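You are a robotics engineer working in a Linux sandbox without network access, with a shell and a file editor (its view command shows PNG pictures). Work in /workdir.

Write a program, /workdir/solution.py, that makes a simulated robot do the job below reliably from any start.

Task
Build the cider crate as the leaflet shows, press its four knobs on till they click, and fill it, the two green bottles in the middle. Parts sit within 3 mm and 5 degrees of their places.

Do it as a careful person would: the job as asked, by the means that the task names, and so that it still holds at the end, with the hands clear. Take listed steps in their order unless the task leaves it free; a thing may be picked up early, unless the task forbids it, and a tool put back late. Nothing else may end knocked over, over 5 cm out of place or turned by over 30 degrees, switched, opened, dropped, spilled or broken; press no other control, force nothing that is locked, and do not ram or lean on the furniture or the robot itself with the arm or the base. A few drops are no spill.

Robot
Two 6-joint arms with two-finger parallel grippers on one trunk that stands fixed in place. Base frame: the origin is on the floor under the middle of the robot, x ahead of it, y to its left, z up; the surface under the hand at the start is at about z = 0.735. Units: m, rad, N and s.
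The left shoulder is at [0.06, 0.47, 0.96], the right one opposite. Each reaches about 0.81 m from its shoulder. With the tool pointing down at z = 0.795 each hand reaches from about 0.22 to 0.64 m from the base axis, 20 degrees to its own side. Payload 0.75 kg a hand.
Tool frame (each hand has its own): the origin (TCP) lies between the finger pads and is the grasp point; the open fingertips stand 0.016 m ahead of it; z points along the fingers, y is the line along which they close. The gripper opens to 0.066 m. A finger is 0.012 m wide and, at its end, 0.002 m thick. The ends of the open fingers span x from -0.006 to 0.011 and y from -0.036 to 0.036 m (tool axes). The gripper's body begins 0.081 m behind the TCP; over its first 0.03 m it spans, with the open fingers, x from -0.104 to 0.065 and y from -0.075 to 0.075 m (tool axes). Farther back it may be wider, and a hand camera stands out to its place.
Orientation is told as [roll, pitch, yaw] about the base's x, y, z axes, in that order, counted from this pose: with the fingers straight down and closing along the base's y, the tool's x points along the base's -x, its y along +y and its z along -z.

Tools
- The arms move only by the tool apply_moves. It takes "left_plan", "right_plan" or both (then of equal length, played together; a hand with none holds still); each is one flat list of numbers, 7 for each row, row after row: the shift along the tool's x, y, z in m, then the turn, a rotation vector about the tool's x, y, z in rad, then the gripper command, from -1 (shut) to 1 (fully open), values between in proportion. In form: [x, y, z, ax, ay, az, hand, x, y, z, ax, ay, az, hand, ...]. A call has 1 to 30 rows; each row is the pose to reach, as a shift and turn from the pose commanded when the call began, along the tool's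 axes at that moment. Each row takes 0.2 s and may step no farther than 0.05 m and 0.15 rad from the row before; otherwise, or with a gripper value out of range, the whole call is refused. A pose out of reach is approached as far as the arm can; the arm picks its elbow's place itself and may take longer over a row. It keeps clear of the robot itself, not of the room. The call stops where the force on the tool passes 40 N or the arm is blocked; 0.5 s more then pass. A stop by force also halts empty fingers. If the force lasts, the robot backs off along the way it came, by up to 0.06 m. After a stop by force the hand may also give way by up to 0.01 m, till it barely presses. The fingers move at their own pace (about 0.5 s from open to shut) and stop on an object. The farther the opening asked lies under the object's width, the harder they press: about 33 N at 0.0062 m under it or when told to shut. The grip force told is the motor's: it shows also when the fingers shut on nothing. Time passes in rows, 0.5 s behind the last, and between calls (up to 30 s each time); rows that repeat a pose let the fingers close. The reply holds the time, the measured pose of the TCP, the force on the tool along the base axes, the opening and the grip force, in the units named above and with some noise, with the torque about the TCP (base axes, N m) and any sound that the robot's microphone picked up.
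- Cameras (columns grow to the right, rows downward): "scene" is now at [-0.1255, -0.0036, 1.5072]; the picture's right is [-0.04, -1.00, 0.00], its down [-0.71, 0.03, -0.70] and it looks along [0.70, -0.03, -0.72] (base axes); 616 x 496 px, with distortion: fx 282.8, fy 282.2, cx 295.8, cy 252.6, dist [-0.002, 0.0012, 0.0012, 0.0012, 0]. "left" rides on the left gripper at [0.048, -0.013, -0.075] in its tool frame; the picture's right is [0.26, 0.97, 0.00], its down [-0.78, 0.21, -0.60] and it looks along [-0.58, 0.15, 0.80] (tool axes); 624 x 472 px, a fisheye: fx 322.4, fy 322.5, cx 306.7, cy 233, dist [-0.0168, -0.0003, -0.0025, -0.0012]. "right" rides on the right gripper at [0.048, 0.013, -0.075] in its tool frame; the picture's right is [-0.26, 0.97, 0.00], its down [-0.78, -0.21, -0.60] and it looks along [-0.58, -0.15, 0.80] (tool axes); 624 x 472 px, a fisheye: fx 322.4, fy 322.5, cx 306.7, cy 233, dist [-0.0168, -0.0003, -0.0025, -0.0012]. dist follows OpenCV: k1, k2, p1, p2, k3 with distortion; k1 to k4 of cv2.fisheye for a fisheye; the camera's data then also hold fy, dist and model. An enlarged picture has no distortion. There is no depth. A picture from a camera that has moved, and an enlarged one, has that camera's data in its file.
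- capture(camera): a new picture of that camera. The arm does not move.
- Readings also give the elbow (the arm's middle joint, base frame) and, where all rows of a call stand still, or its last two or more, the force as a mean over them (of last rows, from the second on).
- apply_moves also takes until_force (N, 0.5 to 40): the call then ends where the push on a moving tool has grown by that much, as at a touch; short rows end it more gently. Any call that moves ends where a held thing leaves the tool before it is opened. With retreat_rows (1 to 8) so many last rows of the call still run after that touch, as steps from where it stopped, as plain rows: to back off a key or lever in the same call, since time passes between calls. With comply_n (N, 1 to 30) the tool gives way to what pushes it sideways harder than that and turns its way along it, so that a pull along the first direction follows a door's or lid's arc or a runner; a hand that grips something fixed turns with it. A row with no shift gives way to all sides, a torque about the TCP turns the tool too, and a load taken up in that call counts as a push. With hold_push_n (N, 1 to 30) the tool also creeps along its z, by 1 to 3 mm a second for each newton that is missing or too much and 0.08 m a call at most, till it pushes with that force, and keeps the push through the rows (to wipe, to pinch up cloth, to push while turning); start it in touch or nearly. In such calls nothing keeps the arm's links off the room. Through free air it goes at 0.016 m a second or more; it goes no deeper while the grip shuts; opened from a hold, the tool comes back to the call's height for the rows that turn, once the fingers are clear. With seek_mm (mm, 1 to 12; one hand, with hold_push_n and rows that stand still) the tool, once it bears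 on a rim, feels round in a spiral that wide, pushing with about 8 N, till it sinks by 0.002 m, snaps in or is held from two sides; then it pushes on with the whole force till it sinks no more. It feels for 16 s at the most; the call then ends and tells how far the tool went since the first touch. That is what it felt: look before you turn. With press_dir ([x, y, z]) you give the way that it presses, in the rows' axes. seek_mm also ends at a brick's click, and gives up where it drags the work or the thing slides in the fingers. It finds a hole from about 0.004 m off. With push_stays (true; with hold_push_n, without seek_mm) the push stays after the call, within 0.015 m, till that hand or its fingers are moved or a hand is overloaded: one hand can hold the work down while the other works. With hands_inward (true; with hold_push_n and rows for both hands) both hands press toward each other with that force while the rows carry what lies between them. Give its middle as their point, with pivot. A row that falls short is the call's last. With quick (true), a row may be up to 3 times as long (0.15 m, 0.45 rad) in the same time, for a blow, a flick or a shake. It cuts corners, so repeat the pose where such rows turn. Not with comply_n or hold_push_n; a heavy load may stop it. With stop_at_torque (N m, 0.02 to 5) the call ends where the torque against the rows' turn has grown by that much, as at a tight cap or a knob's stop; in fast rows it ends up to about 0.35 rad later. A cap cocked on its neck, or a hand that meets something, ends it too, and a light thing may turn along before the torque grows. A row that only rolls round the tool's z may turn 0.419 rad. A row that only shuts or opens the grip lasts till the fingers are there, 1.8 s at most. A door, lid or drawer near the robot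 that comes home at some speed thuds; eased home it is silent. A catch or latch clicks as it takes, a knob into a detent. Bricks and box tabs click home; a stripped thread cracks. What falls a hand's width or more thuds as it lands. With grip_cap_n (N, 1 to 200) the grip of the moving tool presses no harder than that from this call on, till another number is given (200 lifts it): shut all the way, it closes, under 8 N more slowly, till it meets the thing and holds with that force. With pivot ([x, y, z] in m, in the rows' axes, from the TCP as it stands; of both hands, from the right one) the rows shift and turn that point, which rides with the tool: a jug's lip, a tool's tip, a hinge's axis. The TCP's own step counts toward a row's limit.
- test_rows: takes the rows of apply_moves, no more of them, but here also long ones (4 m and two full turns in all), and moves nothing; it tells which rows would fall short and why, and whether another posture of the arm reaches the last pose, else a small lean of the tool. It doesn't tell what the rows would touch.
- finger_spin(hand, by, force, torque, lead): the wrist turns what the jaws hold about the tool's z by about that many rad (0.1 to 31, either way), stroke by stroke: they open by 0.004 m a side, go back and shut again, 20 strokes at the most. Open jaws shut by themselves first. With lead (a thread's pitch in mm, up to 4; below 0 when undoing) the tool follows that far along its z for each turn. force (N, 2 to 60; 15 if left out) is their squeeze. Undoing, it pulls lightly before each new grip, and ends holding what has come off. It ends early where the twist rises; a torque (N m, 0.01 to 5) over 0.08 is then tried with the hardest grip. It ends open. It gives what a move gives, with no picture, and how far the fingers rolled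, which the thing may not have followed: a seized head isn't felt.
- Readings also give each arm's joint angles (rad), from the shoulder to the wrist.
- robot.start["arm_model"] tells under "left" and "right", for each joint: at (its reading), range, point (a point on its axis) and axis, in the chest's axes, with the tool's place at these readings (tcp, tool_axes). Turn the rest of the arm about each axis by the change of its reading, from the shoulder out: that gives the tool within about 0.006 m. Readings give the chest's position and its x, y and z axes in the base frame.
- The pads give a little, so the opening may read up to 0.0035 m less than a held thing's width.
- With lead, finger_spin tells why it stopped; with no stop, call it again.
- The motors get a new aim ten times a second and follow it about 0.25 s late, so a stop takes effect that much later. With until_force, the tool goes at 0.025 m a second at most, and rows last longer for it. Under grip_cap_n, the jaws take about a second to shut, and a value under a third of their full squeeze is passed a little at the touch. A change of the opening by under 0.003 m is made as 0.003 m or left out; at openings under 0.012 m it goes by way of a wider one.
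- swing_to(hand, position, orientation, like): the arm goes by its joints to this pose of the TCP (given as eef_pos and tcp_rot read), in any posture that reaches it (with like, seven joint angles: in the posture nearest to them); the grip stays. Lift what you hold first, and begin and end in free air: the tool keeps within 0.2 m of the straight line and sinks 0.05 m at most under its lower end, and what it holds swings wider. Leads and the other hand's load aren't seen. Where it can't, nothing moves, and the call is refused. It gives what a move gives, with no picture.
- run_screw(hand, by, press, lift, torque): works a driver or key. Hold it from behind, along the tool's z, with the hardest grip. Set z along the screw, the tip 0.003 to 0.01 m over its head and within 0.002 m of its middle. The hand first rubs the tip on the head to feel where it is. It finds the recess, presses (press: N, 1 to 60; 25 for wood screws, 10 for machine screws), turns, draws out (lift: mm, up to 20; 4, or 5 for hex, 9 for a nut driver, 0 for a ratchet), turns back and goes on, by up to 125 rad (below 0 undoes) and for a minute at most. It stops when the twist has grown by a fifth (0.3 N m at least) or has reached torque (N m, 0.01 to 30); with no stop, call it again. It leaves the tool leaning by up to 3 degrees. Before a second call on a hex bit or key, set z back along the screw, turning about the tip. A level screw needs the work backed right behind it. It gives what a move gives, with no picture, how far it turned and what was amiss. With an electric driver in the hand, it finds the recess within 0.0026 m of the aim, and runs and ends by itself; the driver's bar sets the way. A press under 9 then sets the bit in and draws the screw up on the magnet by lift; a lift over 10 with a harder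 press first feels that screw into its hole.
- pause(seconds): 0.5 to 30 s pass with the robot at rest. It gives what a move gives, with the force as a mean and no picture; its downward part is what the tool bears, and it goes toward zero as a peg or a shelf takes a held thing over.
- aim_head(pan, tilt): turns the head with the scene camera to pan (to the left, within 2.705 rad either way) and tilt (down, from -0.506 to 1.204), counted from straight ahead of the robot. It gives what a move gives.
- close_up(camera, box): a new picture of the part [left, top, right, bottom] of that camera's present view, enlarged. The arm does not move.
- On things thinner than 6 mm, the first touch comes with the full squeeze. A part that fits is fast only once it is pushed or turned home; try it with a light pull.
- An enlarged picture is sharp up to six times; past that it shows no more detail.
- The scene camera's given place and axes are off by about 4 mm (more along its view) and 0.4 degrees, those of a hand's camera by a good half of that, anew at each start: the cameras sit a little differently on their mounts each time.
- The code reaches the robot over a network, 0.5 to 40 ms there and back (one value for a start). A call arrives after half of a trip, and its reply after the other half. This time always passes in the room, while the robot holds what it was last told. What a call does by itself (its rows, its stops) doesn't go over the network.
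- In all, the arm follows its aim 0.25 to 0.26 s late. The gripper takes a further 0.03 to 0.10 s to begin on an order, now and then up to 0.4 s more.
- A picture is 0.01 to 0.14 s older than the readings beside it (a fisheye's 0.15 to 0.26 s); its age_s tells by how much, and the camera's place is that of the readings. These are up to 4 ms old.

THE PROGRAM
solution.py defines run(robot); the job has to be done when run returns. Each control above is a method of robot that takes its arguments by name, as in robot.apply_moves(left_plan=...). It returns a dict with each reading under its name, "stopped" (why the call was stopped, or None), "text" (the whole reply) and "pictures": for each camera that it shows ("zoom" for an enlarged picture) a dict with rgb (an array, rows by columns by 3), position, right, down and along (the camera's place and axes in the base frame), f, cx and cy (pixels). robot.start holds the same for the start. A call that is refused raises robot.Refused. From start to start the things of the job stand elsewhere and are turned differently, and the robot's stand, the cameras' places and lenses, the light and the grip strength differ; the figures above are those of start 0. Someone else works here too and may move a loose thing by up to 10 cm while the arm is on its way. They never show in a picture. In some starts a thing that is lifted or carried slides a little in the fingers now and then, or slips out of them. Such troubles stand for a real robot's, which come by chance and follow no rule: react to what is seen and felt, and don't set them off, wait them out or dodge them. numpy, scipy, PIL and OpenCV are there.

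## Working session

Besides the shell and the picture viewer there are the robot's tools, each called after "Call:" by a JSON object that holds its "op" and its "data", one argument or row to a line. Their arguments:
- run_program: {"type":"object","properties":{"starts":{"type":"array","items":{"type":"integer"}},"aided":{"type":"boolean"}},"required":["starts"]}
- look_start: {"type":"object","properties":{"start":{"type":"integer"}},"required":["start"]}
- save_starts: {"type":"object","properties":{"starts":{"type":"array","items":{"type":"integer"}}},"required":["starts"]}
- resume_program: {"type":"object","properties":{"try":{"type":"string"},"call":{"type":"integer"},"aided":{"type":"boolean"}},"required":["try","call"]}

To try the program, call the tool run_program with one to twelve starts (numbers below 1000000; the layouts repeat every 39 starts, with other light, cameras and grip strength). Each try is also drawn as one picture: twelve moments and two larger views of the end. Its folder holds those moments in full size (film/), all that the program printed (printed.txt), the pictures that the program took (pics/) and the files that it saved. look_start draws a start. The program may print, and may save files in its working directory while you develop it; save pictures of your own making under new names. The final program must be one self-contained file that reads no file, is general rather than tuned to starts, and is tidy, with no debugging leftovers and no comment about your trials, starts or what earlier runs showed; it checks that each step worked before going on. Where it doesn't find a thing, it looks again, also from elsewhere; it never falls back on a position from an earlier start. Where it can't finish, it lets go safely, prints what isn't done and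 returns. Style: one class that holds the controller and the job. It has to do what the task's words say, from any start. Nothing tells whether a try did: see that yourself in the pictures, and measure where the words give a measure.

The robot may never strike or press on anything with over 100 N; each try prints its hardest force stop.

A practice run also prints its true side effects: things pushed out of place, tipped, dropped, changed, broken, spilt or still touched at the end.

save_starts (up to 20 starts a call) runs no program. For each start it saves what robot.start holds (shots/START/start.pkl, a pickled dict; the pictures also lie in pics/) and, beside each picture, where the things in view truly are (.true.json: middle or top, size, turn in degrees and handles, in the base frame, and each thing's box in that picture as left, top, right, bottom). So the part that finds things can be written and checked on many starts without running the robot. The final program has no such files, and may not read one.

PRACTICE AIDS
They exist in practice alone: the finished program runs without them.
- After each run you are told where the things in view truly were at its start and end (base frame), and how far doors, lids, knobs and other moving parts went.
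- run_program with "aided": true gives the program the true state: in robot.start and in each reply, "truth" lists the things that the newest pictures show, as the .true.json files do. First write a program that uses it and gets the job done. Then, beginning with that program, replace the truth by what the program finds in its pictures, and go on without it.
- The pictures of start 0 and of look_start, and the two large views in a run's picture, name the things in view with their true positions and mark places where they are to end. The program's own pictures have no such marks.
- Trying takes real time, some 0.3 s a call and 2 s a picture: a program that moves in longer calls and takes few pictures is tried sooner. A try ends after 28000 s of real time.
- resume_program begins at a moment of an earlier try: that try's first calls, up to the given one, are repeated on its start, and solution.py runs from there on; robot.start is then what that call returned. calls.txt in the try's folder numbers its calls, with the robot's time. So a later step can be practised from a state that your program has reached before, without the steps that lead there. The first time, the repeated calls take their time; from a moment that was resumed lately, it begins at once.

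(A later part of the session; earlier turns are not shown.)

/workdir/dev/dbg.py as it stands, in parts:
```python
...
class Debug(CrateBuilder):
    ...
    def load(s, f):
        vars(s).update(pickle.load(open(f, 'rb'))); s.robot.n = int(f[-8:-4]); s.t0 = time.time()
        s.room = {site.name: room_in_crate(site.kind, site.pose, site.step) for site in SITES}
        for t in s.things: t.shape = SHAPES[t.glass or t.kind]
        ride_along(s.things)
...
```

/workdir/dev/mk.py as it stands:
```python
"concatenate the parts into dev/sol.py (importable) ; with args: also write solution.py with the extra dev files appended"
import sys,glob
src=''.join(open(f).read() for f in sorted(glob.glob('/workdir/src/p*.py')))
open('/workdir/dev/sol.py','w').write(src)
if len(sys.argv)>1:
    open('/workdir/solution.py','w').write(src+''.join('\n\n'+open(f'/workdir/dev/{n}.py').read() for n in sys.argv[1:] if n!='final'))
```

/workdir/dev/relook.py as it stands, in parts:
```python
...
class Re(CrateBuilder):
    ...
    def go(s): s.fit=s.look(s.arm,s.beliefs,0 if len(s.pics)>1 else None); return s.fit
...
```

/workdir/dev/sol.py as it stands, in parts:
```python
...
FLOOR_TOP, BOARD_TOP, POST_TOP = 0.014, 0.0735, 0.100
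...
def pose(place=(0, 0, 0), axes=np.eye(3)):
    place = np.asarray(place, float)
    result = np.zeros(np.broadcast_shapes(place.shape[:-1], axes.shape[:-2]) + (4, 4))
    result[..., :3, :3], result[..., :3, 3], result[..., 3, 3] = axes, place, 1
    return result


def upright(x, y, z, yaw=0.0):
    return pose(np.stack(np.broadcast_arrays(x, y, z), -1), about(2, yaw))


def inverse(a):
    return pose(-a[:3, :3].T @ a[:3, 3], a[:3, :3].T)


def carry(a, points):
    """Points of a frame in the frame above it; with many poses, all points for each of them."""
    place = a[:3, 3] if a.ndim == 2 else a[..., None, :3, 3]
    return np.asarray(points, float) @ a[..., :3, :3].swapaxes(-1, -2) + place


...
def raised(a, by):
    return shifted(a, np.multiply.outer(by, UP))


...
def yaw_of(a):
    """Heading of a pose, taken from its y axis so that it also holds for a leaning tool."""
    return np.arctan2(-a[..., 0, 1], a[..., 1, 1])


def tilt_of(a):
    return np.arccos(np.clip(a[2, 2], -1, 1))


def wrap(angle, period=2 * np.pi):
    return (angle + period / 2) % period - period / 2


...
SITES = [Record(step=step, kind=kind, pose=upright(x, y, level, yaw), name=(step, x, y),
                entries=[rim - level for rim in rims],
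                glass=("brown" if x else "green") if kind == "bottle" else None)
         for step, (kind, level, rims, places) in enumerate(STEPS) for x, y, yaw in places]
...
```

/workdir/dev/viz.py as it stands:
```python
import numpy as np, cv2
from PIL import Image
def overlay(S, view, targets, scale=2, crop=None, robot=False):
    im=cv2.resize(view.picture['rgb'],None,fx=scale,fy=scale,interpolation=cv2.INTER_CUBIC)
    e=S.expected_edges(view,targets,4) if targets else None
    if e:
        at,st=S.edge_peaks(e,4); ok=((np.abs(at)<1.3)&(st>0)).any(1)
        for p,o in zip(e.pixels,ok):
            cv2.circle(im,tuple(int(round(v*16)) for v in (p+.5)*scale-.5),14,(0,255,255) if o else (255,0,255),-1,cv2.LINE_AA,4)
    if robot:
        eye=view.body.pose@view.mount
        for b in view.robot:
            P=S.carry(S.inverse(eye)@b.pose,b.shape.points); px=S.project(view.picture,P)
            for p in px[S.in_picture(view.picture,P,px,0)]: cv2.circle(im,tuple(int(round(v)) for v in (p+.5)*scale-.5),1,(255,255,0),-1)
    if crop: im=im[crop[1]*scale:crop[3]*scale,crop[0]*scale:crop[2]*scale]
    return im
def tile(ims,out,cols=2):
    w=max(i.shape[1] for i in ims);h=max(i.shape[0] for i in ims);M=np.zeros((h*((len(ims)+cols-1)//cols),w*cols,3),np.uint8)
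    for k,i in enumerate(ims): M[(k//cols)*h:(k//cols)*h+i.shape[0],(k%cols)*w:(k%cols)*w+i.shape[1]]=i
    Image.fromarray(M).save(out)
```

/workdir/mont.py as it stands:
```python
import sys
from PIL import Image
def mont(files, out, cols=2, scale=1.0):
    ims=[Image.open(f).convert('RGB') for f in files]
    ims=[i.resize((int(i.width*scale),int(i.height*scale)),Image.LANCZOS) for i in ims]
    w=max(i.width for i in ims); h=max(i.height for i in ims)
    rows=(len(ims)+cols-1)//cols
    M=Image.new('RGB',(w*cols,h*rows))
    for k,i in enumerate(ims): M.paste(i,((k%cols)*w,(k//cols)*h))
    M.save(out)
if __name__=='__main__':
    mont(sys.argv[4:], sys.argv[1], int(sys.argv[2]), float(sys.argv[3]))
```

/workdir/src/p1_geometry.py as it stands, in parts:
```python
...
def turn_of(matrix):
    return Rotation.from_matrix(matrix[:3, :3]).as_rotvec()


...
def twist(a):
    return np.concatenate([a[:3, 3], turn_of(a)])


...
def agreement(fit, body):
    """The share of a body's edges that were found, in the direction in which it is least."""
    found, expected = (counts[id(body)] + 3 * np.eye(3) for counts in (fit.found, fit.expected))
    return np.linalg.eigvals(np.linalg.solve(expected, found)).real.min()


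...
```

```bash
cd /workdir; cat src/p3_arms.py; sed -n 1,45p src/p1_geometry.py
```

```text
# ---------------------------------------------------------------- arms

UPPER_ARM, FOREARM, HAND, CRANK = 0.3059, 0.300, 0.1997, 0.1957
FULL_OPENING = 0.066
FARTHEST = 0.592                        # from shoulder to wrist
EASY_BURDEN, TOP_BURDEN = 10.0, 10.7    # N m; past the second the shoulder's motor cannot lift
JOINT_LOW = np.array([-2.0, -1.6, 0.3, -2.4, 0.22, -2.9])
JOINT_HIGH = np.array([2.0, 1.2, 2.7, 2.4, 2.1, 2.9])
STIFFNESS = np.array([43.0, 265.0, 227.0, 10.4, 37.0, 10.4])        # N m per rad

# An arm's errors: six joint offsets, a shift of its base, a lasting offset of the tool, and a
# passing one that holds only near the posture and load at which it was seen.
ERROR_SPREAD = np.array([0.02, 0.025, 0.03, 0.05, 0.05, 0.05] + [0.005] * 3 +
                        [0.003] * 3 + [0.03] * 3 + [0.0012] * 3 + [0.005] * 3)
PASSING = slice(15, 21)


def link_poses(arm, joints):
    """Poses of upper arm, forearm and tool, as the joint readings have them."""
    q = np.moveaxis(joints, -1, 0)
    swing = about(2, q[0])
    upper, fore = swing @ about(1, q[1] + CRANK), swing @ about(1, q[1] + q[2])
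    tool = fore @ about(2, q[3]) @ about(1, q[4]) @ about(2, q[5])
    elbow = arm.shoulder + UPPER_ARM * upper[..., 2]
    return (pose(arm.shoulder, upper), pose(elbow, fore),
            pose(elbow + FOREARM * fore[..., 2] + HAND * tool[..., 2], tool))


def wrist_of(arm, tools):
    return tools[..., :3, 3] - HAND * tools[..., :3, 2] - arm.shoulder


def joints_of(arm, tools):
    """The joint readings at which the tool reads these poses; the arm stretches if out of reach."""
    x, y, z = np.moveaxis(wrist_of(arm, tools), -1, 0)
    square = x * x + y * y + z * z
    bend = np.arccos(np.clip((square - UPPER_ARM ** 2 - FOREARM ** 2) / (2 * UPPER_ARM * FOREARM), -1, 1))
    lean = (np.arctan2(np.hypot(x, y), z) -
            np.arctan2(FOREARM * np.sin(bend), UPPER_ARM + FOREARM * np.cos(bend)))
    swing = np.arctan2(y, x)
    m = (about(2, swing) @ about(1, lean + bend)).swapaxes(-1, -2) @ tools[..., :3, :3]
    return np.stack([swing, lean - CRANK, bend + CRANK, np.arctan2(m[..., 1, 2], m[..., 0, 2]),
                     np.arccos(np.clip(m[..., 2, 2], -1, 1)),
                     np.arctan2(m[..., 2, 1], -m[..., 2, 0])], -1)


def true_tool(arm, joints, errors):
    tool = link_poses(arm, joints + errors[:6])[2]
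    return shifted(tool, errors[6:9]) @ untwist(errors[9:15] + errors[PASSING])


def joints_for(arm, tools):
    """The joint readings at which the tool truly has these poses, as far as its errors are known."""
    errors = arm.errors
    tools = shifted(tools, -errors[6:9]) @ inverse(untwist(errors[9:15] + errors[PASSING]))
    return joints_of(arm, tools) - errors[:6]


def error_slopes(arm):
    """How the tool's true pose, along its own axes, depends on the arm's errors."""
    back = inverse(true_tool(arm, arm.joints, arm.errors))
    return np.array([twist(back @ true_tool(arm, arm.joints, arm.errors + 1e-6 * change))
                     for change in np.eye(len(arm.errors))]).T / 1e-6


def joint_lag(arm, joints, headings, load):
    """How far the aim must lead the joints to bear gravity, friction and a load (N, downward)."""
    _, fore, tool = link_poses(arm, joints)
    nudged = link_poses(arm, joints[:, None] + 1e-6 * np.eye(6))[2]
    lever = (nudged[..., 2, 3] - tool[:, None, 2, 3]) / 1e-6
    hand_out = -lever[:, 2] - FOREARM * length(fore[:, :2, 2])
    outer = -lever[:, 2] - 0.7 * hand_out
    whole = lever[:, 2] - lever[:, 1] + 0.55 * outer + 0.035 * hand_out
    sag = lever * (0, 0, 0, 0.029, 0.018, 0)
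    sag[:, 1], sag[:, 2] = -0.042 * whole - 0.004, 0.022 - 0.105 * outer
    friction = np.tile((0.0017, 0.006, 0.006, 0.0027, 0.0032, 0.0025), (len(joints), 1))
    friction[:, 1] += 0.020 * whole + 0.4 * abs(load * lever[:, 1]) / STIFFNESS[1] * (load > 0)
    return sag + headings * friction + load * lever / STIFFNESS


def gentle_joints(arm, frame, goal, span):
    """Joint readings that bring a frame on the tool close to its goal, sparing stiff joints.

    Turning the shoulder or elbow back through its friction jolts the hand, so the wrist makes
    up for them where a little height and tilt are the only price. span weighs the heading.
    """
    joints = joints_for(arm, goal @ inverse(frame))
    nearby = [true_tool(arm, joints + 1e-6 * change, arm.errors) @ frame for change in np.eye(6)]
    slopes = np.array([(*(near - goal)[:3, 3], *turn_of(near @ inverse(goal))) for near in nearby])
    slopes = (slopes * (1, 1, 0.4, 0.06, 0.06, span)).T / 1e-6
    options = []
    for shoulder, elbow in product((False, True), repeat=2):
        still = np.array([False, shoulder, elbow, False, False, False])
        change = still * (arm.joints - joints)
        change[~still] = np.linalg.lstsq(slopes[:, ~still], -slopes @ change, rcond=None)[0]
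        reversing = (joints + change - arm.joints) * arm.headings < -1e-6
        jolt = reversing[1:3] @ (0.001, 0.0005) + 0.02 * np.abs(joints + change - arm.joints)[1:3].sum()
        options.append((length(slopes @ change) + jolt, joints + change))
    return min(options, key=lambda option: option[0])[1]


def burden(arm, tools, load):
    """The moment on the shoulder, from the arm's own weight and from a load in N."""
    wrist = wrist_of(arm, tools)
    out = length(wrist[..., :2])
    bend = np.arccos(np.minimum(length(wrist) / (UPPER_ARM + FOREARM), 1))
    elbow = UPPER_ARM * np.sin(np.arctan2(out, wrist[..., 2]) - bend)
    tip = out + HAND * (tools[..., :2, 2] * wrist[..., :2]).sum(-1) / out
    return 8.47 * elbow + 7.52 * out + (3.92 + load) * tip - 0.11


def stretch(arm, tools, load):
    """The cost of reaching so far with a load: 0 when easy, infinite when it is too much."""
    away, moment = length(wrist_of(arm, tools)), burden(arm, tools, load)
    cost = (np.maximum(away - 0.55, 0) / 0.024) ** 2 + (np.maximum(moment - EASY_BURDEN, 0) / 0.4) ** 2
    return np.where((away < FARTHEST) & (moment < TOP_BURDEN), cost, np.inf)


def strain(arm, tools, load):
    """How awkward tool poses are for an arm, by their reach and by the ends of the joints' ranges."""
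    joints = joints_for(arm, tools)
    slack = np.minimum(joints - JOINT_LOW, JOINT_HIGH - joints)
    tight = np.clip(1 - slack / (0.3, 0.2, 0.3, 1.3, 0.35, 1.2), 0, None)
    too_straight = joints[..., 2] < CRANK + 0.4
    return np.where((slack.min(-1) < 0) | too_straight, np.inf, (tight ** 2).sum(-1) + stretch(arm, tools, load))


def tool_at(place, yaw, lean=0.0):
    """A tool pose whose fingers lean from straight down toward the heading yaw."""
    return pose(place, about(2, yaw) @ about(1, -np.asarray(lean)) @ DOWN)


def sweep(arm, start, end, step):
    """Tool poses from one pose to another, by the way round that the wrist can roll."""
    bearings = [np.arctan2(*wrist_of(arm, tool)[1::-1]) for tool in (start, end)]
    rolls = [wrap(yaw_of(tool) - bearing) for tool, bearing in zip((start, end), bearings)]
    spin = rolls[1] + bearings[1] - rolls[0] - bearings[0]
    rest = turn_of(start[:3, :3].T @ about(2, -spin) @ end[:3, :3])
    shift = end[:3, 3] - start[:3, 3]
    count = int(np.ceil(max(length(shift), 0.22 * np.hypot(spin, length(rest)), 1e-6) / step))
    share = np.arange(1, count + 1)[:, None] / count
    return pose(start[:3, 3] + share * shift,
                about(2, share[:, 0] * spin) @ start[:3, :3] @ turn(share * rest))


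def within_reach(arm, tools, reach):
    """The poses, drawn in level toward the shoulder wherever the wrist would be too far out."""
    wrist = wrist_of(arm, tools)
    allowed = np.sqrt(np.maximum(reach ** 2 - wrist[..., 2] ** 2, 0.01))
    excess = np.maximum(length(wrist[..., :2]) - allowed, 0)
    return shifted(tools, -excess[..., None] * unit(wrist * (1, 1, 0)))


def within_strength(arm, tools, load):
    """The poses, drawn in level toward the shoulder wherever it could not lift the load."""
    too_much = burden(arm, tools, load) > TOP_BURDEN - 0.02
    for _ in range(3):
        excess = too_much * (burden(arm, tools, load) - TOP_BURDEN + 0.3) / 25
        tools = shifted(tools, -excess[..., None] * unit(wrist_of(arm, tools) * (1, 1, 0)))
    return tools


def slowed(arm, joints):
    """Rows of joint readings, with more put in wherever a burdened shoulder has to rise."""
    rows = [arm.joints]
    for row in joints:
        step = row - rows[-1]
        spare = TOP_BURDEN + 0.2 - burden(arm, link_poses(arm, rows[-1])[2], arm.load)
        count = 1 + int(max(-step[1], 0) / max(0.02 * spare, 0.005))
        rows += [row - step * k / count for k in reversed(range(count))]
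    return np.array(rows[1:])


# ---------------------------------------------------------------- room to move

MARGINS = np.array([0.0, 0.002, 0.004, 0.008, 0.014, 0.022])
CROWDING = np.array([np.inf, 3.0, 1.5, 0.7, 0.3, 0.1, 0.0])     # cost by the number of margins kept


def solids(form):
    """Point sets whose hulls together cover a shape; cones come in slices."""
    angle = np.linspace(0, 2 * np.pi, 12, endpoint=False)
    circle = 1.02 * np.column_stack([np.cos(angle), np.sin(angle), 0 * angle])
    result = []
    for corners in form.corners:
        lower, upper = corners[0::2], corners[1::2]
        count = 1 + int(length((upper - lower)[:, :2]).max() / 0.01)
        result += [np.vstack([lower + (upper - lower) * (k + j) / count for j in (0, 1)])
                   for k in range(count)]
    for x, y, z0, z1, r0, r1 in form.cones[:, :6]:
        count = 1 + int(min(abs(r1 - r0), z1 - z0) / 0.004)
        rims = [(x, y, z0 + (z1 - z0) * k / count) + (r0 + (r1 - r0) * k / count) * circle
                for k in range(count + 1)]
        result += [np.vstack(pair) for pair in zip(rims, rims[1:])]
    return result


def height_maps(bodies):
    """For each of the margins, the height below which a point comes too near to a body."""
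    top = np.zeros(MAP_SIZE, np.float32)
    pieces = [carry(body.pose, solid) for body in bodies for solid in solids(body.shape)]
    for piece in sorted(pieces, key=lambda points: points[:, 2].max()):
        cells = np.rint(16 * (piece[:, 1::-1] - MAP_CORNER[::-1]) / CELL).astype(np.int32)
        cv2.fillConvexPoly(top, cv2.convexHull(cells), piece[:, 2].max(), shift=4)
    maps = [np.maximum(top, np.float32(TABLE - 0.001))]
    for margin, more in zip(MARGINS[1:], np.diff(MARGINS)):
        radius = round(more / CELL)
        disc = np.hypot(*np.indices((2 * radius + 1,) * 2) - radius) < radius + 0.3
        top = cv2.dilate(top, disc.astype(np.uint8))
        maps.append(np.maximum(top + np.float32(0.3 * margin), maps[0]))
    return np.array(maps)


def read_map(maps, points):
    cells = np.rint((points[..., :2] - MAP_CORNER) / CELL).astype(int)
    return maps[..., cells[..., 0].clip(0, MAP_SIZE[0] - 1), cells[..., 1].clip(0, MAP_SIZE[1] - 1)]


def crowding(maps, points):
    """Cost of how near each set of points comes to the bodies: infinite where it touches one."""
    return CROWDING[(points[..., 2] > read_map(maps, points)).all(-1).sum(0)]


def skin(form, spacing=0.012):
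    """Points all over a shape's surface, close enough that no post can pass between them."""
    points = [form.points[::2]]
    for corners, face in product(form.corners, BLOCK_FACES):
        a, b, c, d = corners[face]
        u, v = (np.linspace(0, 1, 2 + int(length(side) / spacing))[:, None] for side in (b - a, c - a))
        near, far = a + u * (b - a), c + u * (d - c)
        points.append((near + v[:, None] * (far - near)).reshape(-1, 3))
    points = np.concatenate(points)
    return points[np.unique(np.rint(points / (spacing / 2)), axis=0, return_index=True)[1]]


@lru_cache(maxsize=None)
def hand_skin(opening_mm):
    return skin(hand_shape(opening_mm))


def arm_points(arm, tools, opening):
    """Points of the hand and along the forearm's underside, for each pose of the tool."""
    fore = link_poses(arm, joints_for(arm, tools) + arm.errors[:6])[1]
    under = [(0.036, y, z) for y in (-0.025, 0, 0.025) for z in np.linspace(0.1, FOREARM + 0.03, 12)]
    return np.concatenate([carry(tools, hand_skin(round(1000 * opening))), carry(fore, under)], -2)
"""Build the cider crate with two soft arms, guided by a model that is fitted to the pictures.

Every part has a model made of blocks and cones. The same models predict the edges that a
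camera should see (to measure poses), and tell whether a hand has room (to plan moves).
Lengths are in metres, angles in radians; a pose is a 4 x 4 matrix in the base frame.
"""
from contextlib import suppress
from copy import copy, deepcopy
from functools import lru_cache
from itertools import product
from types import SimpleNamespace as Record

import cv2
import numpy as np
from scipy.optimize import linear_sum_assignment
from scipy.spatial.transform import Rotation

TABLE = 0.735
HANDS = ("left", "right")
UP = np.array([0.0, 0.0, 1.0])
DOWN = np.diag([-1.0, 1.0, -1.0])       # tool axes at roll = pitch = yaw = 0
EDGE_NOISE = 1.5                        # pixels; generous, since neighbouring samples err alike

# The kit. A part's origin is the middle of its underside, its x runs along its length.
FLOOR_TOP, BOARD_TOP, POST_TOP = 0.014, 0.0735, 0.100
POST_X, POST_Y, SLOT_X, CELL_X, CELL_Y = 0.110, 0.076, 0.034, 0.068, 0.034
SLAT_WIDTH, SLAT_HEIGHT = 0.022, 0.018
SLAT_LENGTH = {"long": 0.246, "short": 0.178}
DIVIDER_HEIGHT, RACK_BED = 0.060, 0.008
KNOB_HEIGHT, KNOB_RADIUS = 0.024, 0.011
BOTTLE_HEIGHT, BOTTLE_RADIUS = 0.169, 0.0276

# Rough colours in top light; only the sense of the step across an edge is relied on.
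RED, WOOD, POST, GREEN = (106, 70, 70), (222, 196, 142), (190, 143, 95), (88, 155, 118)
WHITE, YELLOW, HOLE = (225, 225, 228), (222, 190, 70), (30, 25, 18)
GOLD, BRASS = (225, 192, 105), (165, 125, 50)
BROWN_GLASS, GREEN_GLASS, RACK, METAL = (66, 34, 26), (42, 72, 40), (125, 88, 58), (48, 48, 56)


# ---------------------------------------------------------------- poses

def turn(vector):
    return Rotation.from_rotvec(np.asarray(vector, float)).as_matrix()
```

```bash
cd /workdir; cat dev/relook.py; cat > dev/t1.py <<'E'
import sys, pickle; sys.path.insert(0,'/workdir/dev')
from sol import *
import sol
np.set_printoptions(precision=1, suppress=True)
before, pics = pickle.load(open('runs/027_start5/look_0254.pkl','rb'))
things, arms, head, crate, name, beliefs = pickle.loads(before)
arm=arms[name]; t=arm.held
print('seat', 1e3*inverse(t.seat)[:3,3], np.degrees(tilt_of(inverse(t.seat))))
site=[s for s in SITES if s.name==(1,0.11,0)][0]
goal=crate.pose@site.pose
if abs(wrap(yaw_of(goal)-yaw_of(t.pose)))>1.5: goal=goal@upright(0,0,0,np.pi)
for h in (0.007,0):
    tool=raised(goal,h)@inverse(t.seat)
    for nm,p in (('post+',(0.11,0.076,POST_TOP)),('post-',(0.11,-0.076,POST_TOP)),('board',(0.098,0.003,BOARD_TOP)),('board',(0.098,-0.003,BOARD_TOP)),('div',(0.037,0.064,0.074))):
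        print(h,nm,1e3*carry(inverse(tool)@crate.pose,np.array([p]))[0])
E
python dev/mk.py; python dev/t1.py
```

```text
"replay saved looks"
import sys,pickle,glob,re; sys.path[:0]=['/workdir/dev']
import sol; from sol import *
import viz
S=Record(**vars(sol))
class Re(CrateBuilder):
    def __init__(s,f):
        before,s.pics=pickle.load(open(f,'rb')); s.things,s.arms,s.head,s.crate,name,s.beliefs=pickle.loads(before); s.arm=s.arms[name]
        for t in s.things: t.shape=SHAPES[t.glass or t.kind]
    def hand_view(s,arm): return s.view(s.pics[0],arm.hand,arm.mount)
    def scene_view(s,p): return s.view(s.pics[1],s.head,pose())
    def go(s): s.fit=s.look(s.arm,s.beliefs,0 if len(s.pics)>1 else None); return s.fit
    def draw(s,f): viz.tile([viz.overlay(S,v,s.parts()+[s.arm.hand],1) for v in s.fit.views],f,2)
def placed(run): return [f'{run}/look_{int(re.match(r".(\d+)",l)[1]):04d}.pkl' for l in open(run+'/log.txt') if 'PLACED' in l]
if __name__=='__main__':
  F=placed('/workdir/runs/019_start5')+placed('/workdir/runs/019_start1')[2:]
  for sol.DARK,sol.DEEP in eval(sys.argv[1]):
    R=[]
    for f in F:
        b=Re(f); t=b.beliefs[0].body; e=b.beliefs[0].expected; r=b.go(); d=twist(inverse(e)@inverse(b.crate.pose)@t.pose)
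        R.append((agreement(r,t),agreement(r,b.crate),np.trace(r.found[id(b.crate)]),1e3*length(d[:3])))
    R=np.array(R); print(sol.DARK,sol.DEEP,'mean',R.mean(0).round(2),'min',R.min(0).round(2)[:2],'max',R.max(0).round(1)[3],flush=True)
seat [31.7  0.6 21.8] 149.42649408136916
0.007 post+ [  9.1   1.6 -71.8]
0.007 post- [-121.8    1.6    5.5]
0.007 board [-40.4 -10.9 -12.1]
0.007 board [-45.6 -10.9  -9. ]
0.007 div [ 11.3 -71.8 -44.4]
0 post+ [  5.5   1.8 -77.8]
0 post- [-125.4    1.7   -0.6]
0 board [-44.  -10.7 -18.1]
0 board [-49.1 -10.7 -15. ]
0 div [  7.8 -71.7 -50.4]
```

```bash
cd /workdir; dev/lg 027_start5 575 1200 'rows|ROWS|REHEARSE' 190 | grep -E "WAY|PLACED|TROUBLE|lower|SURVEY|PRESS" | cut -c1-170 | head -90
```

```text
[588 854s] lower 11 calls, ends [1.2 1. 1.] [4.1 -4.7 2.8]
[593 858s] PLACED long True [-0.1 -0.1 0.5] tilt 0.3
[593 858s] WAY right knob (5, 0.11, 0.076) cost 1.6 lean 42 (0.4439 -0.4968 0.0) (0.4781 0.0634 0.8210 -11.9)
[596 866s] TROUBLE RuntimeError('a bottle is not where it was') 
[604 878s] SURVEY head [0.8 -3.3 -3.8 3.1 2.6 -2.6] new [('bottle', '(0.4368 -0.3982 -0.0)')] gone [] moved [] missing []
[604 878s] WAY right knob (5, 0.11, 0.076) cost 1.6 lean 42 (0.4436 -0.4966 0.0) (0.4785 0.0636 0.8210 -11.8)
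[612 898s] lower 5 calls, ends [-1. 0.5 0.4] [-1.4 -8.1 -25.5]
[621 912s] lower 1 calls, ends [4.2 4.1 29.2] [19.5 -16.2 72.7]
[636 926s] lower 10 calls, ends [-0.8 0.8 1.8] [16.2 -5. -49.3]
[641 930s] PLACED knob True [0.3 0.1 0.9] tilt 0.1
[641 930s] PRESS (5, 0.11, 0.076)
[651 952s] lower 4 calls, ends [-0.5 -0.2 1.] [15.4 11.6 26.6]
[655 957s] PRESSED True
[655 957s] WAY right knob (5, 0.11, -0.076) cost 0.4 lean 12 (0.3174 -0.2768 -0.0) (0.4872 -0.0872 0.8210 -71.6)
[663 976s] lower 3 calls, ends [-0.4 1.1 0.7] [4. -1.7 0.]
[677 995s] lower 9 calls, ends [8.2 5.2 8.5] [20.5 -25.5 0.3]
[692 1009s] lower 10 calls, ends [3. 2.5 8.] [21.1 -27.5 -24.9]
[703 1018s] lower 6 calls, ends [-1. -0.5 2.9] [1.7 -6.8 -10.]
[708 1023s] PLACED knob True [-0.3 -0.2 1.] tilt 0.2
[708 1023s] PRESS (5, 0.11, -0.076)
[714 1029s] lower 3 calls, ends [-1.6 -0.2 0.3] [-0.7 6.2 4.3]
[720 1037s] PRESSED True
[720 1037s] WAY right knob (5, -0.11, 0.076) cost 0.5 lean 12 (0.3405 -0.3422 -0.0) (0.2593 0.0516 0.8209 92.8)
[726 1047s] lower 3 calls, ends [-1.5 -0.4 0.1] [-3.2 5.3 1.4]
[742 1068s] lower 10 calls, ends [0.8 0.4 1.4] [-2.8 1.4 -14.2]
[747 1072s] PLACED knob True [-1. 0.4 0.5] tilt 0.2
[747 1072s] PRESS (5, -0.11, 0.076)
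[753 1079s] lower 3 calls, ends [0.7 1.2 1.9] [-7.6 1.4 -92.7]
[758 1085s] PRESSED True
[758 1085s] WAY right knob (5, -0.11, -0.076) cost 1.4 lean 34 (0.4239 -0.3105 -0.0) (0.2657 -0.1003 0.8209 152.5)
[765 1096s] lower 4 calls, ends [0.1 0.6 -1.1] [10.6 -9.3 24.7]
[777 1114s] lower 6 calls, ends [0.5 0.4 1.1] [0.3 0.3 2.5]
[782 1119s] PLACED knob True [-0.6 0.2 1.2] tilt 0.3
[782 1119s] PRESS (5, -0.11, -0.076)
[788 1126s] lower 3 calls, ends [0.3 -0.2 1.5] [4.4 -2.7 1.4]
[791 1130s] PRESSED True
[791 1130s] WAY right bottle (6, 0.068, 0.034) cost 1.3 lean 45 (0.5410 -0.1900 0.0) (0.4360 0.0245 0.7489 50.4)
[797 1140s] lower 3 calls, ends [0.4 -0.5 0.1] [-2.9 1.9 -4.4]
[821 1170s] lower 18 calls, ends [1.4 1.5 1.3] [4.5 -2.9 4.4]
[826 1175s] PLACED bottle True [-0.6 -1.4 0.9] tilt 0.2
[826 1175s] WAY right bottle (6, 0, 0.034) cost 0.4 lean 20 (0.4807 -0.2998 -0.0) (0.3686 0.0182 0.7489 50.5)
[831 1184s] lower 3 calls, ends [0.5 -0.9 0.2] [3.1 2.8 -2.7]
[853 1211s] lower 16 calls, ends [0.5 -0.4 5.5] [-57.6 34.6 -2.3]
[871 1234s] lower 14 calls, ends [1.1 2.3 1.1] [6.8 -5.8 0.7]
[876 1238s] PLACED bottle True [0. 2.6 1.1] tilt 0.4
[876 1238s] WAY right bottle (6, 0.068, -0.034) cost 0.2 lean 20 (0.4319 -0.3964 -0.0) (0.4427 -0.0429 0.7489 50.4)
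[881 1247s] lower 3 calls, ends [-0.2 -0.3 -0.6] [0.6 4.5 2.7]
[903 1276s] lower 16 calls, ends [2.2 0.8 3.3] [-44.5 36.3 9.6]
[908 1280s] PLACED bottle True [-0.3 -0.5 1.9] tilt 0.6
[908 1280s] WAY right bottle (6, -0.068, 0.034) cost 1.2 lean 38 (0.6670 -0.3900 0.0) (0.3009 0.0120 0.7489 5.4)
[914 1291s] lower 4 calls, ends [-0.5 0. 0.4] [1.8 1.4 -1.8]
[935 1322s] lower 14 calls, ends [14.5 2.1 51.1] [16.2 -26.1 -2.7]
[952 1339s] lower 12 calls, ends [10.4 1.5 54.1] [6. -15.9 -7.8]
[967 1355s] lower 12 calls, ends [5.2 3.5 55.5] [18.6 -14.8 -8.2]
[982 1369s] lower 10 calls, ends [13.1 4.1 49.4] [22.8 -18.7 -0.5]
[983 1371s] TROUBLE RuntimeError('a bottle does not go down') 
[990 1381s] SURVEY head [0.8 -3.3 -3.8 3.1 2.6 -2.6] new [] gone [] moved [('bottle', [2.9, -1.0])] missing []
[990 1381s] WAY right bottle (6, -0.068, 0.034) cost 0.0 lean 40 (0.1555 -0.5444 0.9175 -11.6 tilt 39.3) (0.3009 0.0122 0.7489 5.4)
[1011 1410s] lower 17 calls, ends [2.8 -0.3 6.3] [-6.7 -15.1 18.4]
[1026 1427s] lower 12 calls, ends [10.4 1.3 55.3] [11.6 -17.1 -17.6]
[1038 1439s] lower 9 calls, ends [5.6 1.6 55.4] [8.6 -15.9 3.4]
[1054 1456s] lower 13 calls, ends [2.3 -0.1 6.5] [-3.2 -14.6 22.]
[1055 1459s] TROUBLE RuntimeError('a bottle does not go down') 
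[1062 1469s] SURVEY head [0.8 -3.3 -3.8 3.1 2.6 -2.6] new [] gone [] moved [('bottle', [7.0, -1.8])] missing []
[1062 1469s] WAY right bottle - RELAY cost 3.4 lean 40 (0.1613 -0.5468 0.9164 -11.4 tilt 39.5) (0.3150 -0.6500 -0.0)
[1071 1482s] lower 6 calls, ends [1.7 -1.6 1.5] [-4.9 -6.6 -3.6]
[1076 1486s] WAY right bottle (6, -0.068, 0.034) cost 0.4 lean 30 (0.3154 -0.6518 -0.0) (0.3008 0.0122 0.7489 5.4)
[1082 1493s] lower 4 calls, ends [0.8 0.2 0.1] [-0.3 -2.7 3.7]
[1107 1525s] lower 17 calls, ends [0.3 -0.5 -0.7] [-2.4 -1.5 4.5]
[1112 1530s] PLACED bottle True [-0.4 -2.7 0.7] tilt 1.2
[1112 1530s] WAY right bottle (6, 0, -0.034) cost 1.7 lean 38 (0.6301 -0.2294 0.0) (0.3747 -0.0494 0.7489 5.4)
[1117 1540s] lower 3 calls, ends [-0.7 -1.5 -2.9] [-5.3 7.8 -1.7]
[1140 1572s] lower 17 calls, ends [1. -0.3 1.7] [0.9 -1. -4.4]
[1145 1577s] PLACED bottle True [-0.3 -1.4 1.6] tilt 0.4
[1145 1577s] WAY right bottle (6, -0.068, -0.034) cost 5.5 lean 45 (0.7179 -0.2792 -0.0) (0.3070 -0.0557 0.7489 80.4)
[1150 1586s] lower 3 calls, ends [0.1 0.6 0.3] [-0.1 -0.5 -1.2]
[1181 1634s] lower 20 calls, ends [-0.5 4.3 3.8] [15.5 2.9 -7.9]
[1186 1639s] PLACED bottle True [0. 1.1 1.5] tilt 0.4
```

```bash
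cd /workdir; dev/lg 027_start5 914 968 '^$' 140 | head -70; ls runs/027_start5/look_09*.jpg
```

```text
[914 1291s] r 1 rows z 163.3 miss [-0.5 0. 0.4] [1.8 1.4 -1.8] F [1.6 -0.3 4.4] open 41.7
[914 1291s] lower 4 calls, ends [-0.5 0. 0.4] [1.8 1.4 -1.8]
[916 1294s] r 4 rows z 185.6 miss [1.3 0.9 -2.5] [-1.6 -0.3 0.4] F [3.2 -0.5 -12.8] open 26.6
[919 1305s] r 34 rows z 269.3 miss [2.5 -0. 4.5] [-0.4 -30.8 10.8] F [-3.8 -11.6 -5.2] open 26.6
[921 1305s] look r hand [1.9 -0.1 3.7] [5.4 1.9 -2.2] 59/104 0.50 all 1281/1736 REFUTED ['bottle 9/33 0.29']
[921 1305s] crate [-0.4 -0.2 -0.] [0. -0. -0.] sd [0.1 0.1 0.] 601/788 0.67
[921 1305s] bottle [8. 3.1 3.7] [16.7 -35.3 -1.9] sd [1.3 0.5 0.9] 42/75 0.51
[922 1307s] r 1 rows z 259.3 miss [3.1 0.5 2.3] [-0.9 -23.2 4.2] F [-3.6 -13.1 -7.3] open 26.6
[923 1308s] r 1 rows z 258.5 miss [1.2 0.3 1.5] [-5.1 -7.7 -5.5] F [-1.8 -10.4 -6.6] open 26.6
[924 1309s] r 1 rows z 258.1 miss [0.5 -0.4 1.] [0.9 -3.9 -2.2] F [-1. -6.1 -3.4] open 26.6
[925 1310s] r 1 rows z 254.2 miss [-1.2 0.2 1.1] [0.5 4.4 4.8] F [-3.1 -10.6 -4.2] open 26.6
[926 1311s] r 1 rows z 254.4 miss [-1. 0.9 1.2] [5.2 3.6 4.1] F [-2.7 -6.1 -2.3] open 26.6
[927 1312s] r 1 rows z 252.7 miss [-0.7 1. -0.5] [8.3 4.3 -3.3] F [-1.1 -4. -2.] open 26.6
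[928 1314s] r 1 rows z 252.8 miss [0.7 0.1 -0.2] [-1.9 -3.6 1.7] F [-2.1 -8. -4.6] open 26.6
[929 1315s] r 1 rows z 251.8 miss [1.1 -0.6 -0.8] [-1.7 -1.1 -1.4] F [-1. -4.9 -2.3] open 26.6
[930 1316s] r 1 rows z 251.2 miss [-0.4 -0.2 1.] [3.2 1.3 -1.5] F [0.1 -1.7 -1.5] open 26.6
[931 1317s] r 1 rows z 249.1 miss [0.3 0.1 1.9] [7.3 1.1 -0.2] F [0.2 0.9 0.9] open 26.6
[932 1318s] r 1 rows z 243.8 miss [0.4 -0.9 -0.5] [-2.8 0.4 -3.1] F [-0.6 -5.6 -2.8] open 26.6
[933 1320s] r 1 rows z 231.3 miss [-2.1 -0.8 -2.6] [-4.2 0.3 -1.1] F [0.4 1. 1.9] open 26.6
[934 1321s] r 1 rows z 229.4 miss [6.3 0.3 5.3] [2.3 -12.2 -3.1] F [3.9 9.5 7.2] open 26.6
[935 1322s] r 1 rows z 228.1 miss [10.3 -0.6 14.] [16.2 -26.1 -2.7] F [3.7 3.9 13.7] open 26.6
[935 1322s] lower 14 calls, ends [14.5 2.1 51.1] [16.2 -26.1 -2.7]
[936 1324s] r 4 rows z 265.8 miss [-0.5 -2.8 0.8] [-7.4 -1.5 -0.5] F [1.2 3.6 -11.1] open 26.6
[938 1324s] look r hand [-0. -0.1 0.6] [1.9 1.4 1.3] 44/88 0.47 all 1310/1701
[938 1324s] crate [-0.1 0.2 -0.] [0. -0. 1.6] sd [0.1 0.1 0.] 617/781 0.70
[938 1324s] bottle [-10.5 -1.8 2.8] [-5.8 45. 0.2] sd [1.4 0.6 0.8] 30/62 0.45
[940 1324s] look r hand [0. -0. 0.6] [1.1 0.8 0.2] 48/88 0.53 all 1329/1703
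[940 1324s] crate [-0. -0. -0.] [0. -0. -0.] sd [0.1 0.1 0.] 622/783 0.71
[940 1324s] bottle [1.3 0.1 1.6] [4.4 -20.1 -0.5] sd [1.5 0.5 0.7] 35/62 0.48
[941 1326s] r 1 rows z 254.5 miss [-1. 1.6 0.4] [6.6 1.7 -0.2] F [-1.9 -4.9 -1.8] open 26.6
[942 1327s] r 1 rows z 252.6 miss [-1.2 0.9 -1.7] [-1.3 1.8 1.3] F [-2.6 -10.5 -4.2] open 26.6
[943 1328s] r 1 rows z 249.7 miss [-0.5 -0.3 -0.6] [-0.7 4.2 0.3] F [-3.8 -13. -6.9] open 26.6
[944 1330s] r 1 rows z 249.5 miss [0.6 0.2 -0.8] [-4.8 -1.2 0.7] F [-3.1 -13.8 -5.4] open 26.6
[945 1331s] r 1 rows z 250.1 miss [1.8 -0.2 0.5] [1.6 -5.1 -1.1] F [-1.2 -3.5 -3.5] open 26.6
[946 1332s] r 1 rows z 250.1 miss [0.3 0.7 0.6] [1.3 -4.5 -0.] F [0.3 -2.1 -3.6] open 26.6
[947 1333s] r 1 rows z 248.9 miss [-0.6 -0.5 -0.6] [-3.1 3.2 -0.3] F [-3. -12.2 -6.2] open 26.6
[948 1334s] r 1 rows z 249.2 miss [1.8 -1.8 2.] [-2.5 -1.3 -3.4] F [-2.7 -8.1 -4.9] open 26.6
[949 1335s] r 1 rows z 245.2 miss [0.5 -0.7 0.9] [2.7 1.5 -0.2] F [-2.2 -9.5 -3.6] open 26.6
[950 1337s] r 1 rows z 242.7 miss [0.1 1.2 1.4] [8.5 -0.9 -2.6] F [-1.8 -5.2 -2.] open 26.6
[951 1338s] r 1 rows z 230.1 miss [0.6 -0.9 -0.6] [-3.9 -5.5 -1.4] F [1.4 7.9 3.9] open 26.6
[952 1339s] r 1 rows z 228.1 miss [7.7 -0.4 7.3] [11.2 -16.9 0.4] F [5.4 10.4 8.6] open 26.6
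[952 1339s] lower 12 calls, ends [10.4 1.5 54.1] [6. -15.9 -7.8]
[953 1340s] r 3 rows z 260.2 miss [0.5 -1.3 -1.8] [-0.7 1. -0.1] F [1.3 2.1 -11.3] open 26.6
[955 1340s] look r hand [-0.2 0.1 0.3] [1.5 1.9 -1.] 45/89 0.52 all 1304/1698
[955 1340s] crate [-0. -0. -0.] [0. -0. -0.4] sd [0.1 0.1 0.] 618/781 0.70
[955 1340s] bottle [-6. -1.5 0.7] [-10.8 36.2 -1.2] sd [1.7 0.6 0.6] 32/63 0.46
[956 1342s] r 1 rows z 252.7 miss [0.6 -2.4 -1.2] [-3.8 7.5 -3.2] F [4.7 17.4 -4.8] open 26.6
[957 1343s] r 1 rows z 253.2 miss [-0.4 -0.6 -0.7] [-3.6 -2.1 1.] F [3.7 14.2 -5.2] open 26.6
[958 1344s] r 1 rows z 251.6 miss [0.4 -0.3 1.6] [-1.1 -4.5 -2.6] F [3.2 15.7 -5.1] open 26.6
[959 1346s] r 1 rows z 249.3 miss [1.6 -0.9 -0.8] [-1.1 -0.4 1.9] F [3.7 17.5 -5.5] open 26.6
[960 1347s] r 1 rows z 249.3 miss [-0.8 -0. -0.3] [-2.8 1.6 4.1] F [2.2 7.9 -8.1] open 26.6
[961 1348s] r 1 rows z 250.0 miss [-0.4 0.1 0.4] [4.5 1.4 -5.3] F [3.4 11.1 -6.3] open 26.6
[962 1349s] r 1 rows z 250.4 miss [-0.7 0.6 0.5] [4.4 0.2 -2.3] F [2.4 7.8 -6.8] open 26.6
[963 1350s] r 1 rows z 249.7 miss [-0.6 0.9 2.6] [2.5 -3.8 -1.2] F [2.9 13.6 -4.4] open 26.6
[964 1352s] r 1 rows z 244.9 miss [-0.2 0.2 0.8] [0.5 0.5 0.6] F [2.9 13.2 -4.7] open 26.6
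[965 1353s] r 1 rows z 241.3 miss [0.5 0.1 0.1] [0.9 -1.9 2.2] F [3.4 13. -4.3] open 26.6
[966 1354s] r 1 rows z 230.7 miss [-1.6 0.9 -0.1] [3.3 3.9 2.6] F [-2.4 -3.8 -0.3] open 26.6
[967 1355s] r 1 rows z 229.4 miss [2.9 0.5 8.5] [18.4 -14.7 -8.6] F [-1.6 -8.5 3.1] open 26.6
[967 1355s] lower 12 calls, ends [5.2 3.5 55.5] [18.6 -14.8 -8.2]
[968 1356s] r 3 rows z 259.1 miss [-2.8 2. -2.8] [-3.4 0.1 10.1] F [1. 4.2 -11.2] open 26.6
runs/027_start5/look_0908.jpg
runs/027_start5/look_0910.jpg
runs/027_start5/look_0921.jpg
runs/027_start5/look_0938.jpg
runs/027_start5/look_0940.jpg
runs/027_start5/look_0955.jpg
runs/027_start5/look_0970.jpg
runs/027_start5/look_0972.jpg
runs/027_start5/look_0994.jpg
```

```bash
cd /workdir; python mont.py v/a.jpg 1 1 runs/027_start5/look_0921.jpg runs/027_start5/look_0955.jpg
```

```text
(no output)
```

View /workdir/v/a.jpg

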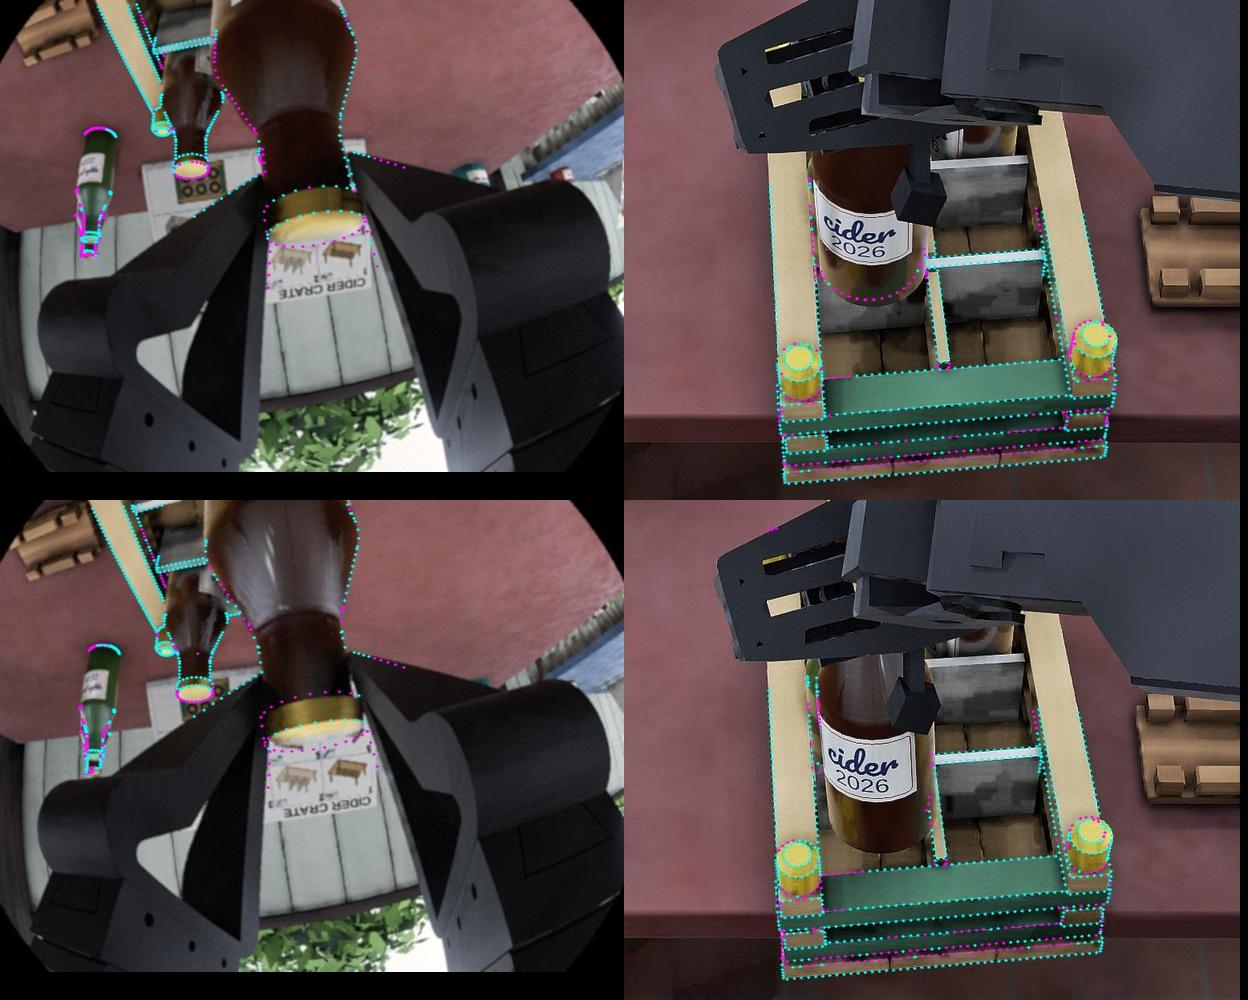

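```bash
cd /workdir; cat > dev/t2.py <<'E'
import sys, pickle, glob, re; sys.path.insert(0,'/workdir/dev')
from relook import *
np.set_printoptions(precision=1, suppress=True, linewidth=200)
for run in sys.argv[1:]:
  lastway=None
  for f in sorted(glob.glob(f'runs/{run}/look_*.pkl')):
    b=Re(f)
    t=b.arm.held
    if t is None: lastway=None; continue
    if lastway: continue
    lastway=1
    s0=t.seat; r=b.go(); d=twist(s0@inverse(t.seat))
    g=inverse(s0)[:3,3]
    dp=(t.seat@np.append(g,1))[:3]
    print(run[-7:],f[-8:-4],'%-8s'%t.kind,'lean %2.0f'%(180-np.degrees(tilt_of(s0))),'grip point',1e3*dp,'rot',1e3*turn_of(t.seat@inverse(s0)),'%.2f'%agreement(r,t))
E
OMP_NUM_THREADS=1 python dev/t2.py 027_start1 027_start5 | sort -k3,3 -s | awk '{$1="";print}' | cut -c1-100
```

```text
 0577 bottle lean 45 grip point [-1.2 0.1 -1.5] rot [-5. 25.3 5. ] 0.52
 0609 bottle lean 30 grip point [ 0.6 -0. -1.2] rot [ -5.2 -15.5 2.9] 0.52
 0644 bottle lean 30 grip point [ 0.4 -0.2 0.8] rot [-3.2 -6.5 1.8] 0.54
 0678 bottle lean 20 grip point [-0.9 0. 1.4] rot [-6.5 4.9 2.4] 0.70
 0711 bottle lean 38 grip point [-0.2 0.3 -1.1] rot [-1.7 19.8 1.4] 0.52
 0743 bottle lean 38 grip point [ 0. 0.5 -0.2] rot [-5.8 3.2 4.4] 0.50
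 0803 bottle lean 45 grip point [ 2.4 0.2 -3.8] rot [ -6.2 -39.1 6.3] 0.60
 0837 bottle lean 20 grip point [ 2. 0.6 -3.6] rot [ 4.4 -37.2 0.2] 0.51
 0887 bottle lean 20 grip point [-0.3 0.1 -0.7] rot [ 0.1 -8.4 -0. ] 0.68
 0921 bottle lean 38 grip point [-0.2 0.3 0.5] rot [ 2.1 -38.7 -1.7] 0.51
 1088 bottle lean 30 grip point [ 1.7 0.5 -2.5] rot [ 8.2 -44.2 -3.2] 0.45
 1123 bottle lean 38 grip point [-1.5 0.4 -3.7] rot [ -7.4 -31.6 5.7] 0.47
 1159 bottle lean 45 grip point [-0.6 0.7 -2.8] rot [ 6.6 15.2 -6.5] 0.41
 0084 crate lean 24 grip point [-0.9 0.4 -0.5] rot [3. 7.9 1. ] 0.75
 0077 crate lean 42 grip point [-3.1 -0.2 -2.9] rot [ 6.8 12.1 0.1] 0.75
 0106 divider lean 12 grip point [-0. -0.3 -0.3] rot [-7.8 3.5 -4.1] 0.54
 0136 divider lean 12 grip point [-1.6 -0.4 -1.6] rot [-7.7 7.5 -0.5] 0.58
 0096 divider lean 12 grip point [-0.7 -0.2 -0. ] rot [-1.6 -1.2 0.6] 0.55
 0130 divider lean 12 grip point [-1. -0.4 0.4] rot [-5. 4.3 6.4] 0.55
 0422 knob lean 42 grip point [-0.5 -0.4 2.5] rot [ 0.2 -2. 0.7] 0.56
 0466 knob lean 12 grip point [-0.5 -0.3 0.8] rot [ 4.3 -8.2 -1.1] 0.66
 0511 knob lean 12 grip point [-0.6 -0.3 0.8] rot [ 1.9 -15.3 -0.7] 0.68
 0545 knob lean 12 grip point [-0.5 -0.5 -1. ] rot [ 3. 0.8 -1.3] 0.75
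 0618 knob lean 42 grip point [ 0.2 0.1 -1.4] rot [ -0.6 -13.6 0.6] 0.38
 0668 knob lean 12 grip point [1.7 0.2 0.7] rot [1.8 6. 0. ] 0.62
 0732 knob lean 12 grip point [-0.7 -0.2 1. ] rot [ 4.5 -14.1 -1.1] 0.56
 0771 knob lean 34 grip point [-1.8 -0.1 1.4] rot [ 4.2 14.2 -2.7] 0.56
 0029 long lean 0 grip point [-1.2 -0.2 0.3] rot [ 2.5 -14.4 1.5] 0.92
 0050 long lean 20 grip point [ 0.8 -0.3 -0.6] rot [ 1.8 -12.6 7.7] 0.93
 0238 long lean 0 grip point [1.2 0.1 0.7] rot [ 2.3 14.6 0.1] 0.81
 0274 long lean 0 grip point [ 0.7 -0.3 0.7] rot [ 3.1 -2.1 -1. ] 0.85
 0364 long lean 0 grip point [-0.2 -0. -0.5] rot [-0.1 7. -7.6] 0.78
 0392 long lean 10 grip point [ 0.3 -0.3 -0.4] rot [-6. -5.6 2.4] 0.85
 0027 long lean 10 grip point [ 1.6 -0. 1. ] rot [ 4.4 -9.3 3.2] 0.99
 0051 long lean 10 grip point [-0.8 -0. -0.1] rot [ 9.8 -13. 5.2] 0.92
 0424 long lean 0 grip point [ 0.3 -0.2 -2.1] rot [-2.5 4.4 -2.8] 0.91
 0455 long lean 0 grip point [-0.8 -0.2 -1. ] rot [ 0.8 -5. -0.2] 0.84
 0548 long lean 0 grip point [ 0.2 -0.2 -0.4] rot [-2.1 5.7 -0.3] 0.93
 0577 long lean 0 grip point [ 1.5 0.1 -1.5] rot [-0.3 -3.5 4.6] 0.74
 0171 short lean 10 grip point [1.4 0. 0.4] rot [-8.5 3.1 5.1] 0.85
 0205 short lean 20 grip point [-1.4 0.5 -0.2] rot [ 6.7 -8.5 5. ] 0.86
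 0308 short lean 0 grip point [ 0.5 0. -0.4] rot [-7. 2.2 -3.4] 0.85
 0336 short lean 20 grip point [-0.8 0.3 -0.3] rot [-0.7 -2.1 -4.3] 0.82
 0167 short lean 10 grip point [-2.2 -0. -2.1] rot [-13. 4.3 -6.1] 0.86
 0200 short lean 30 grip point [-1.8 0.1 0.2] rot [-11.5 -0.6 -8.6] 0.79
 0393 short lean 20 grip point [-0.3 0.4 -1.1] rot [ 2.8 5.2 -3.2] 0.85
 0487 short lean 0 grip point [1.2 0.8 2.2] rot [-1.7 8.9 4.8] 0.37
 0519 short lean 30 grip point [ 0.4 0.6 -0.1] rot [ 5.9 -7.4 -4.6] 0.79
```

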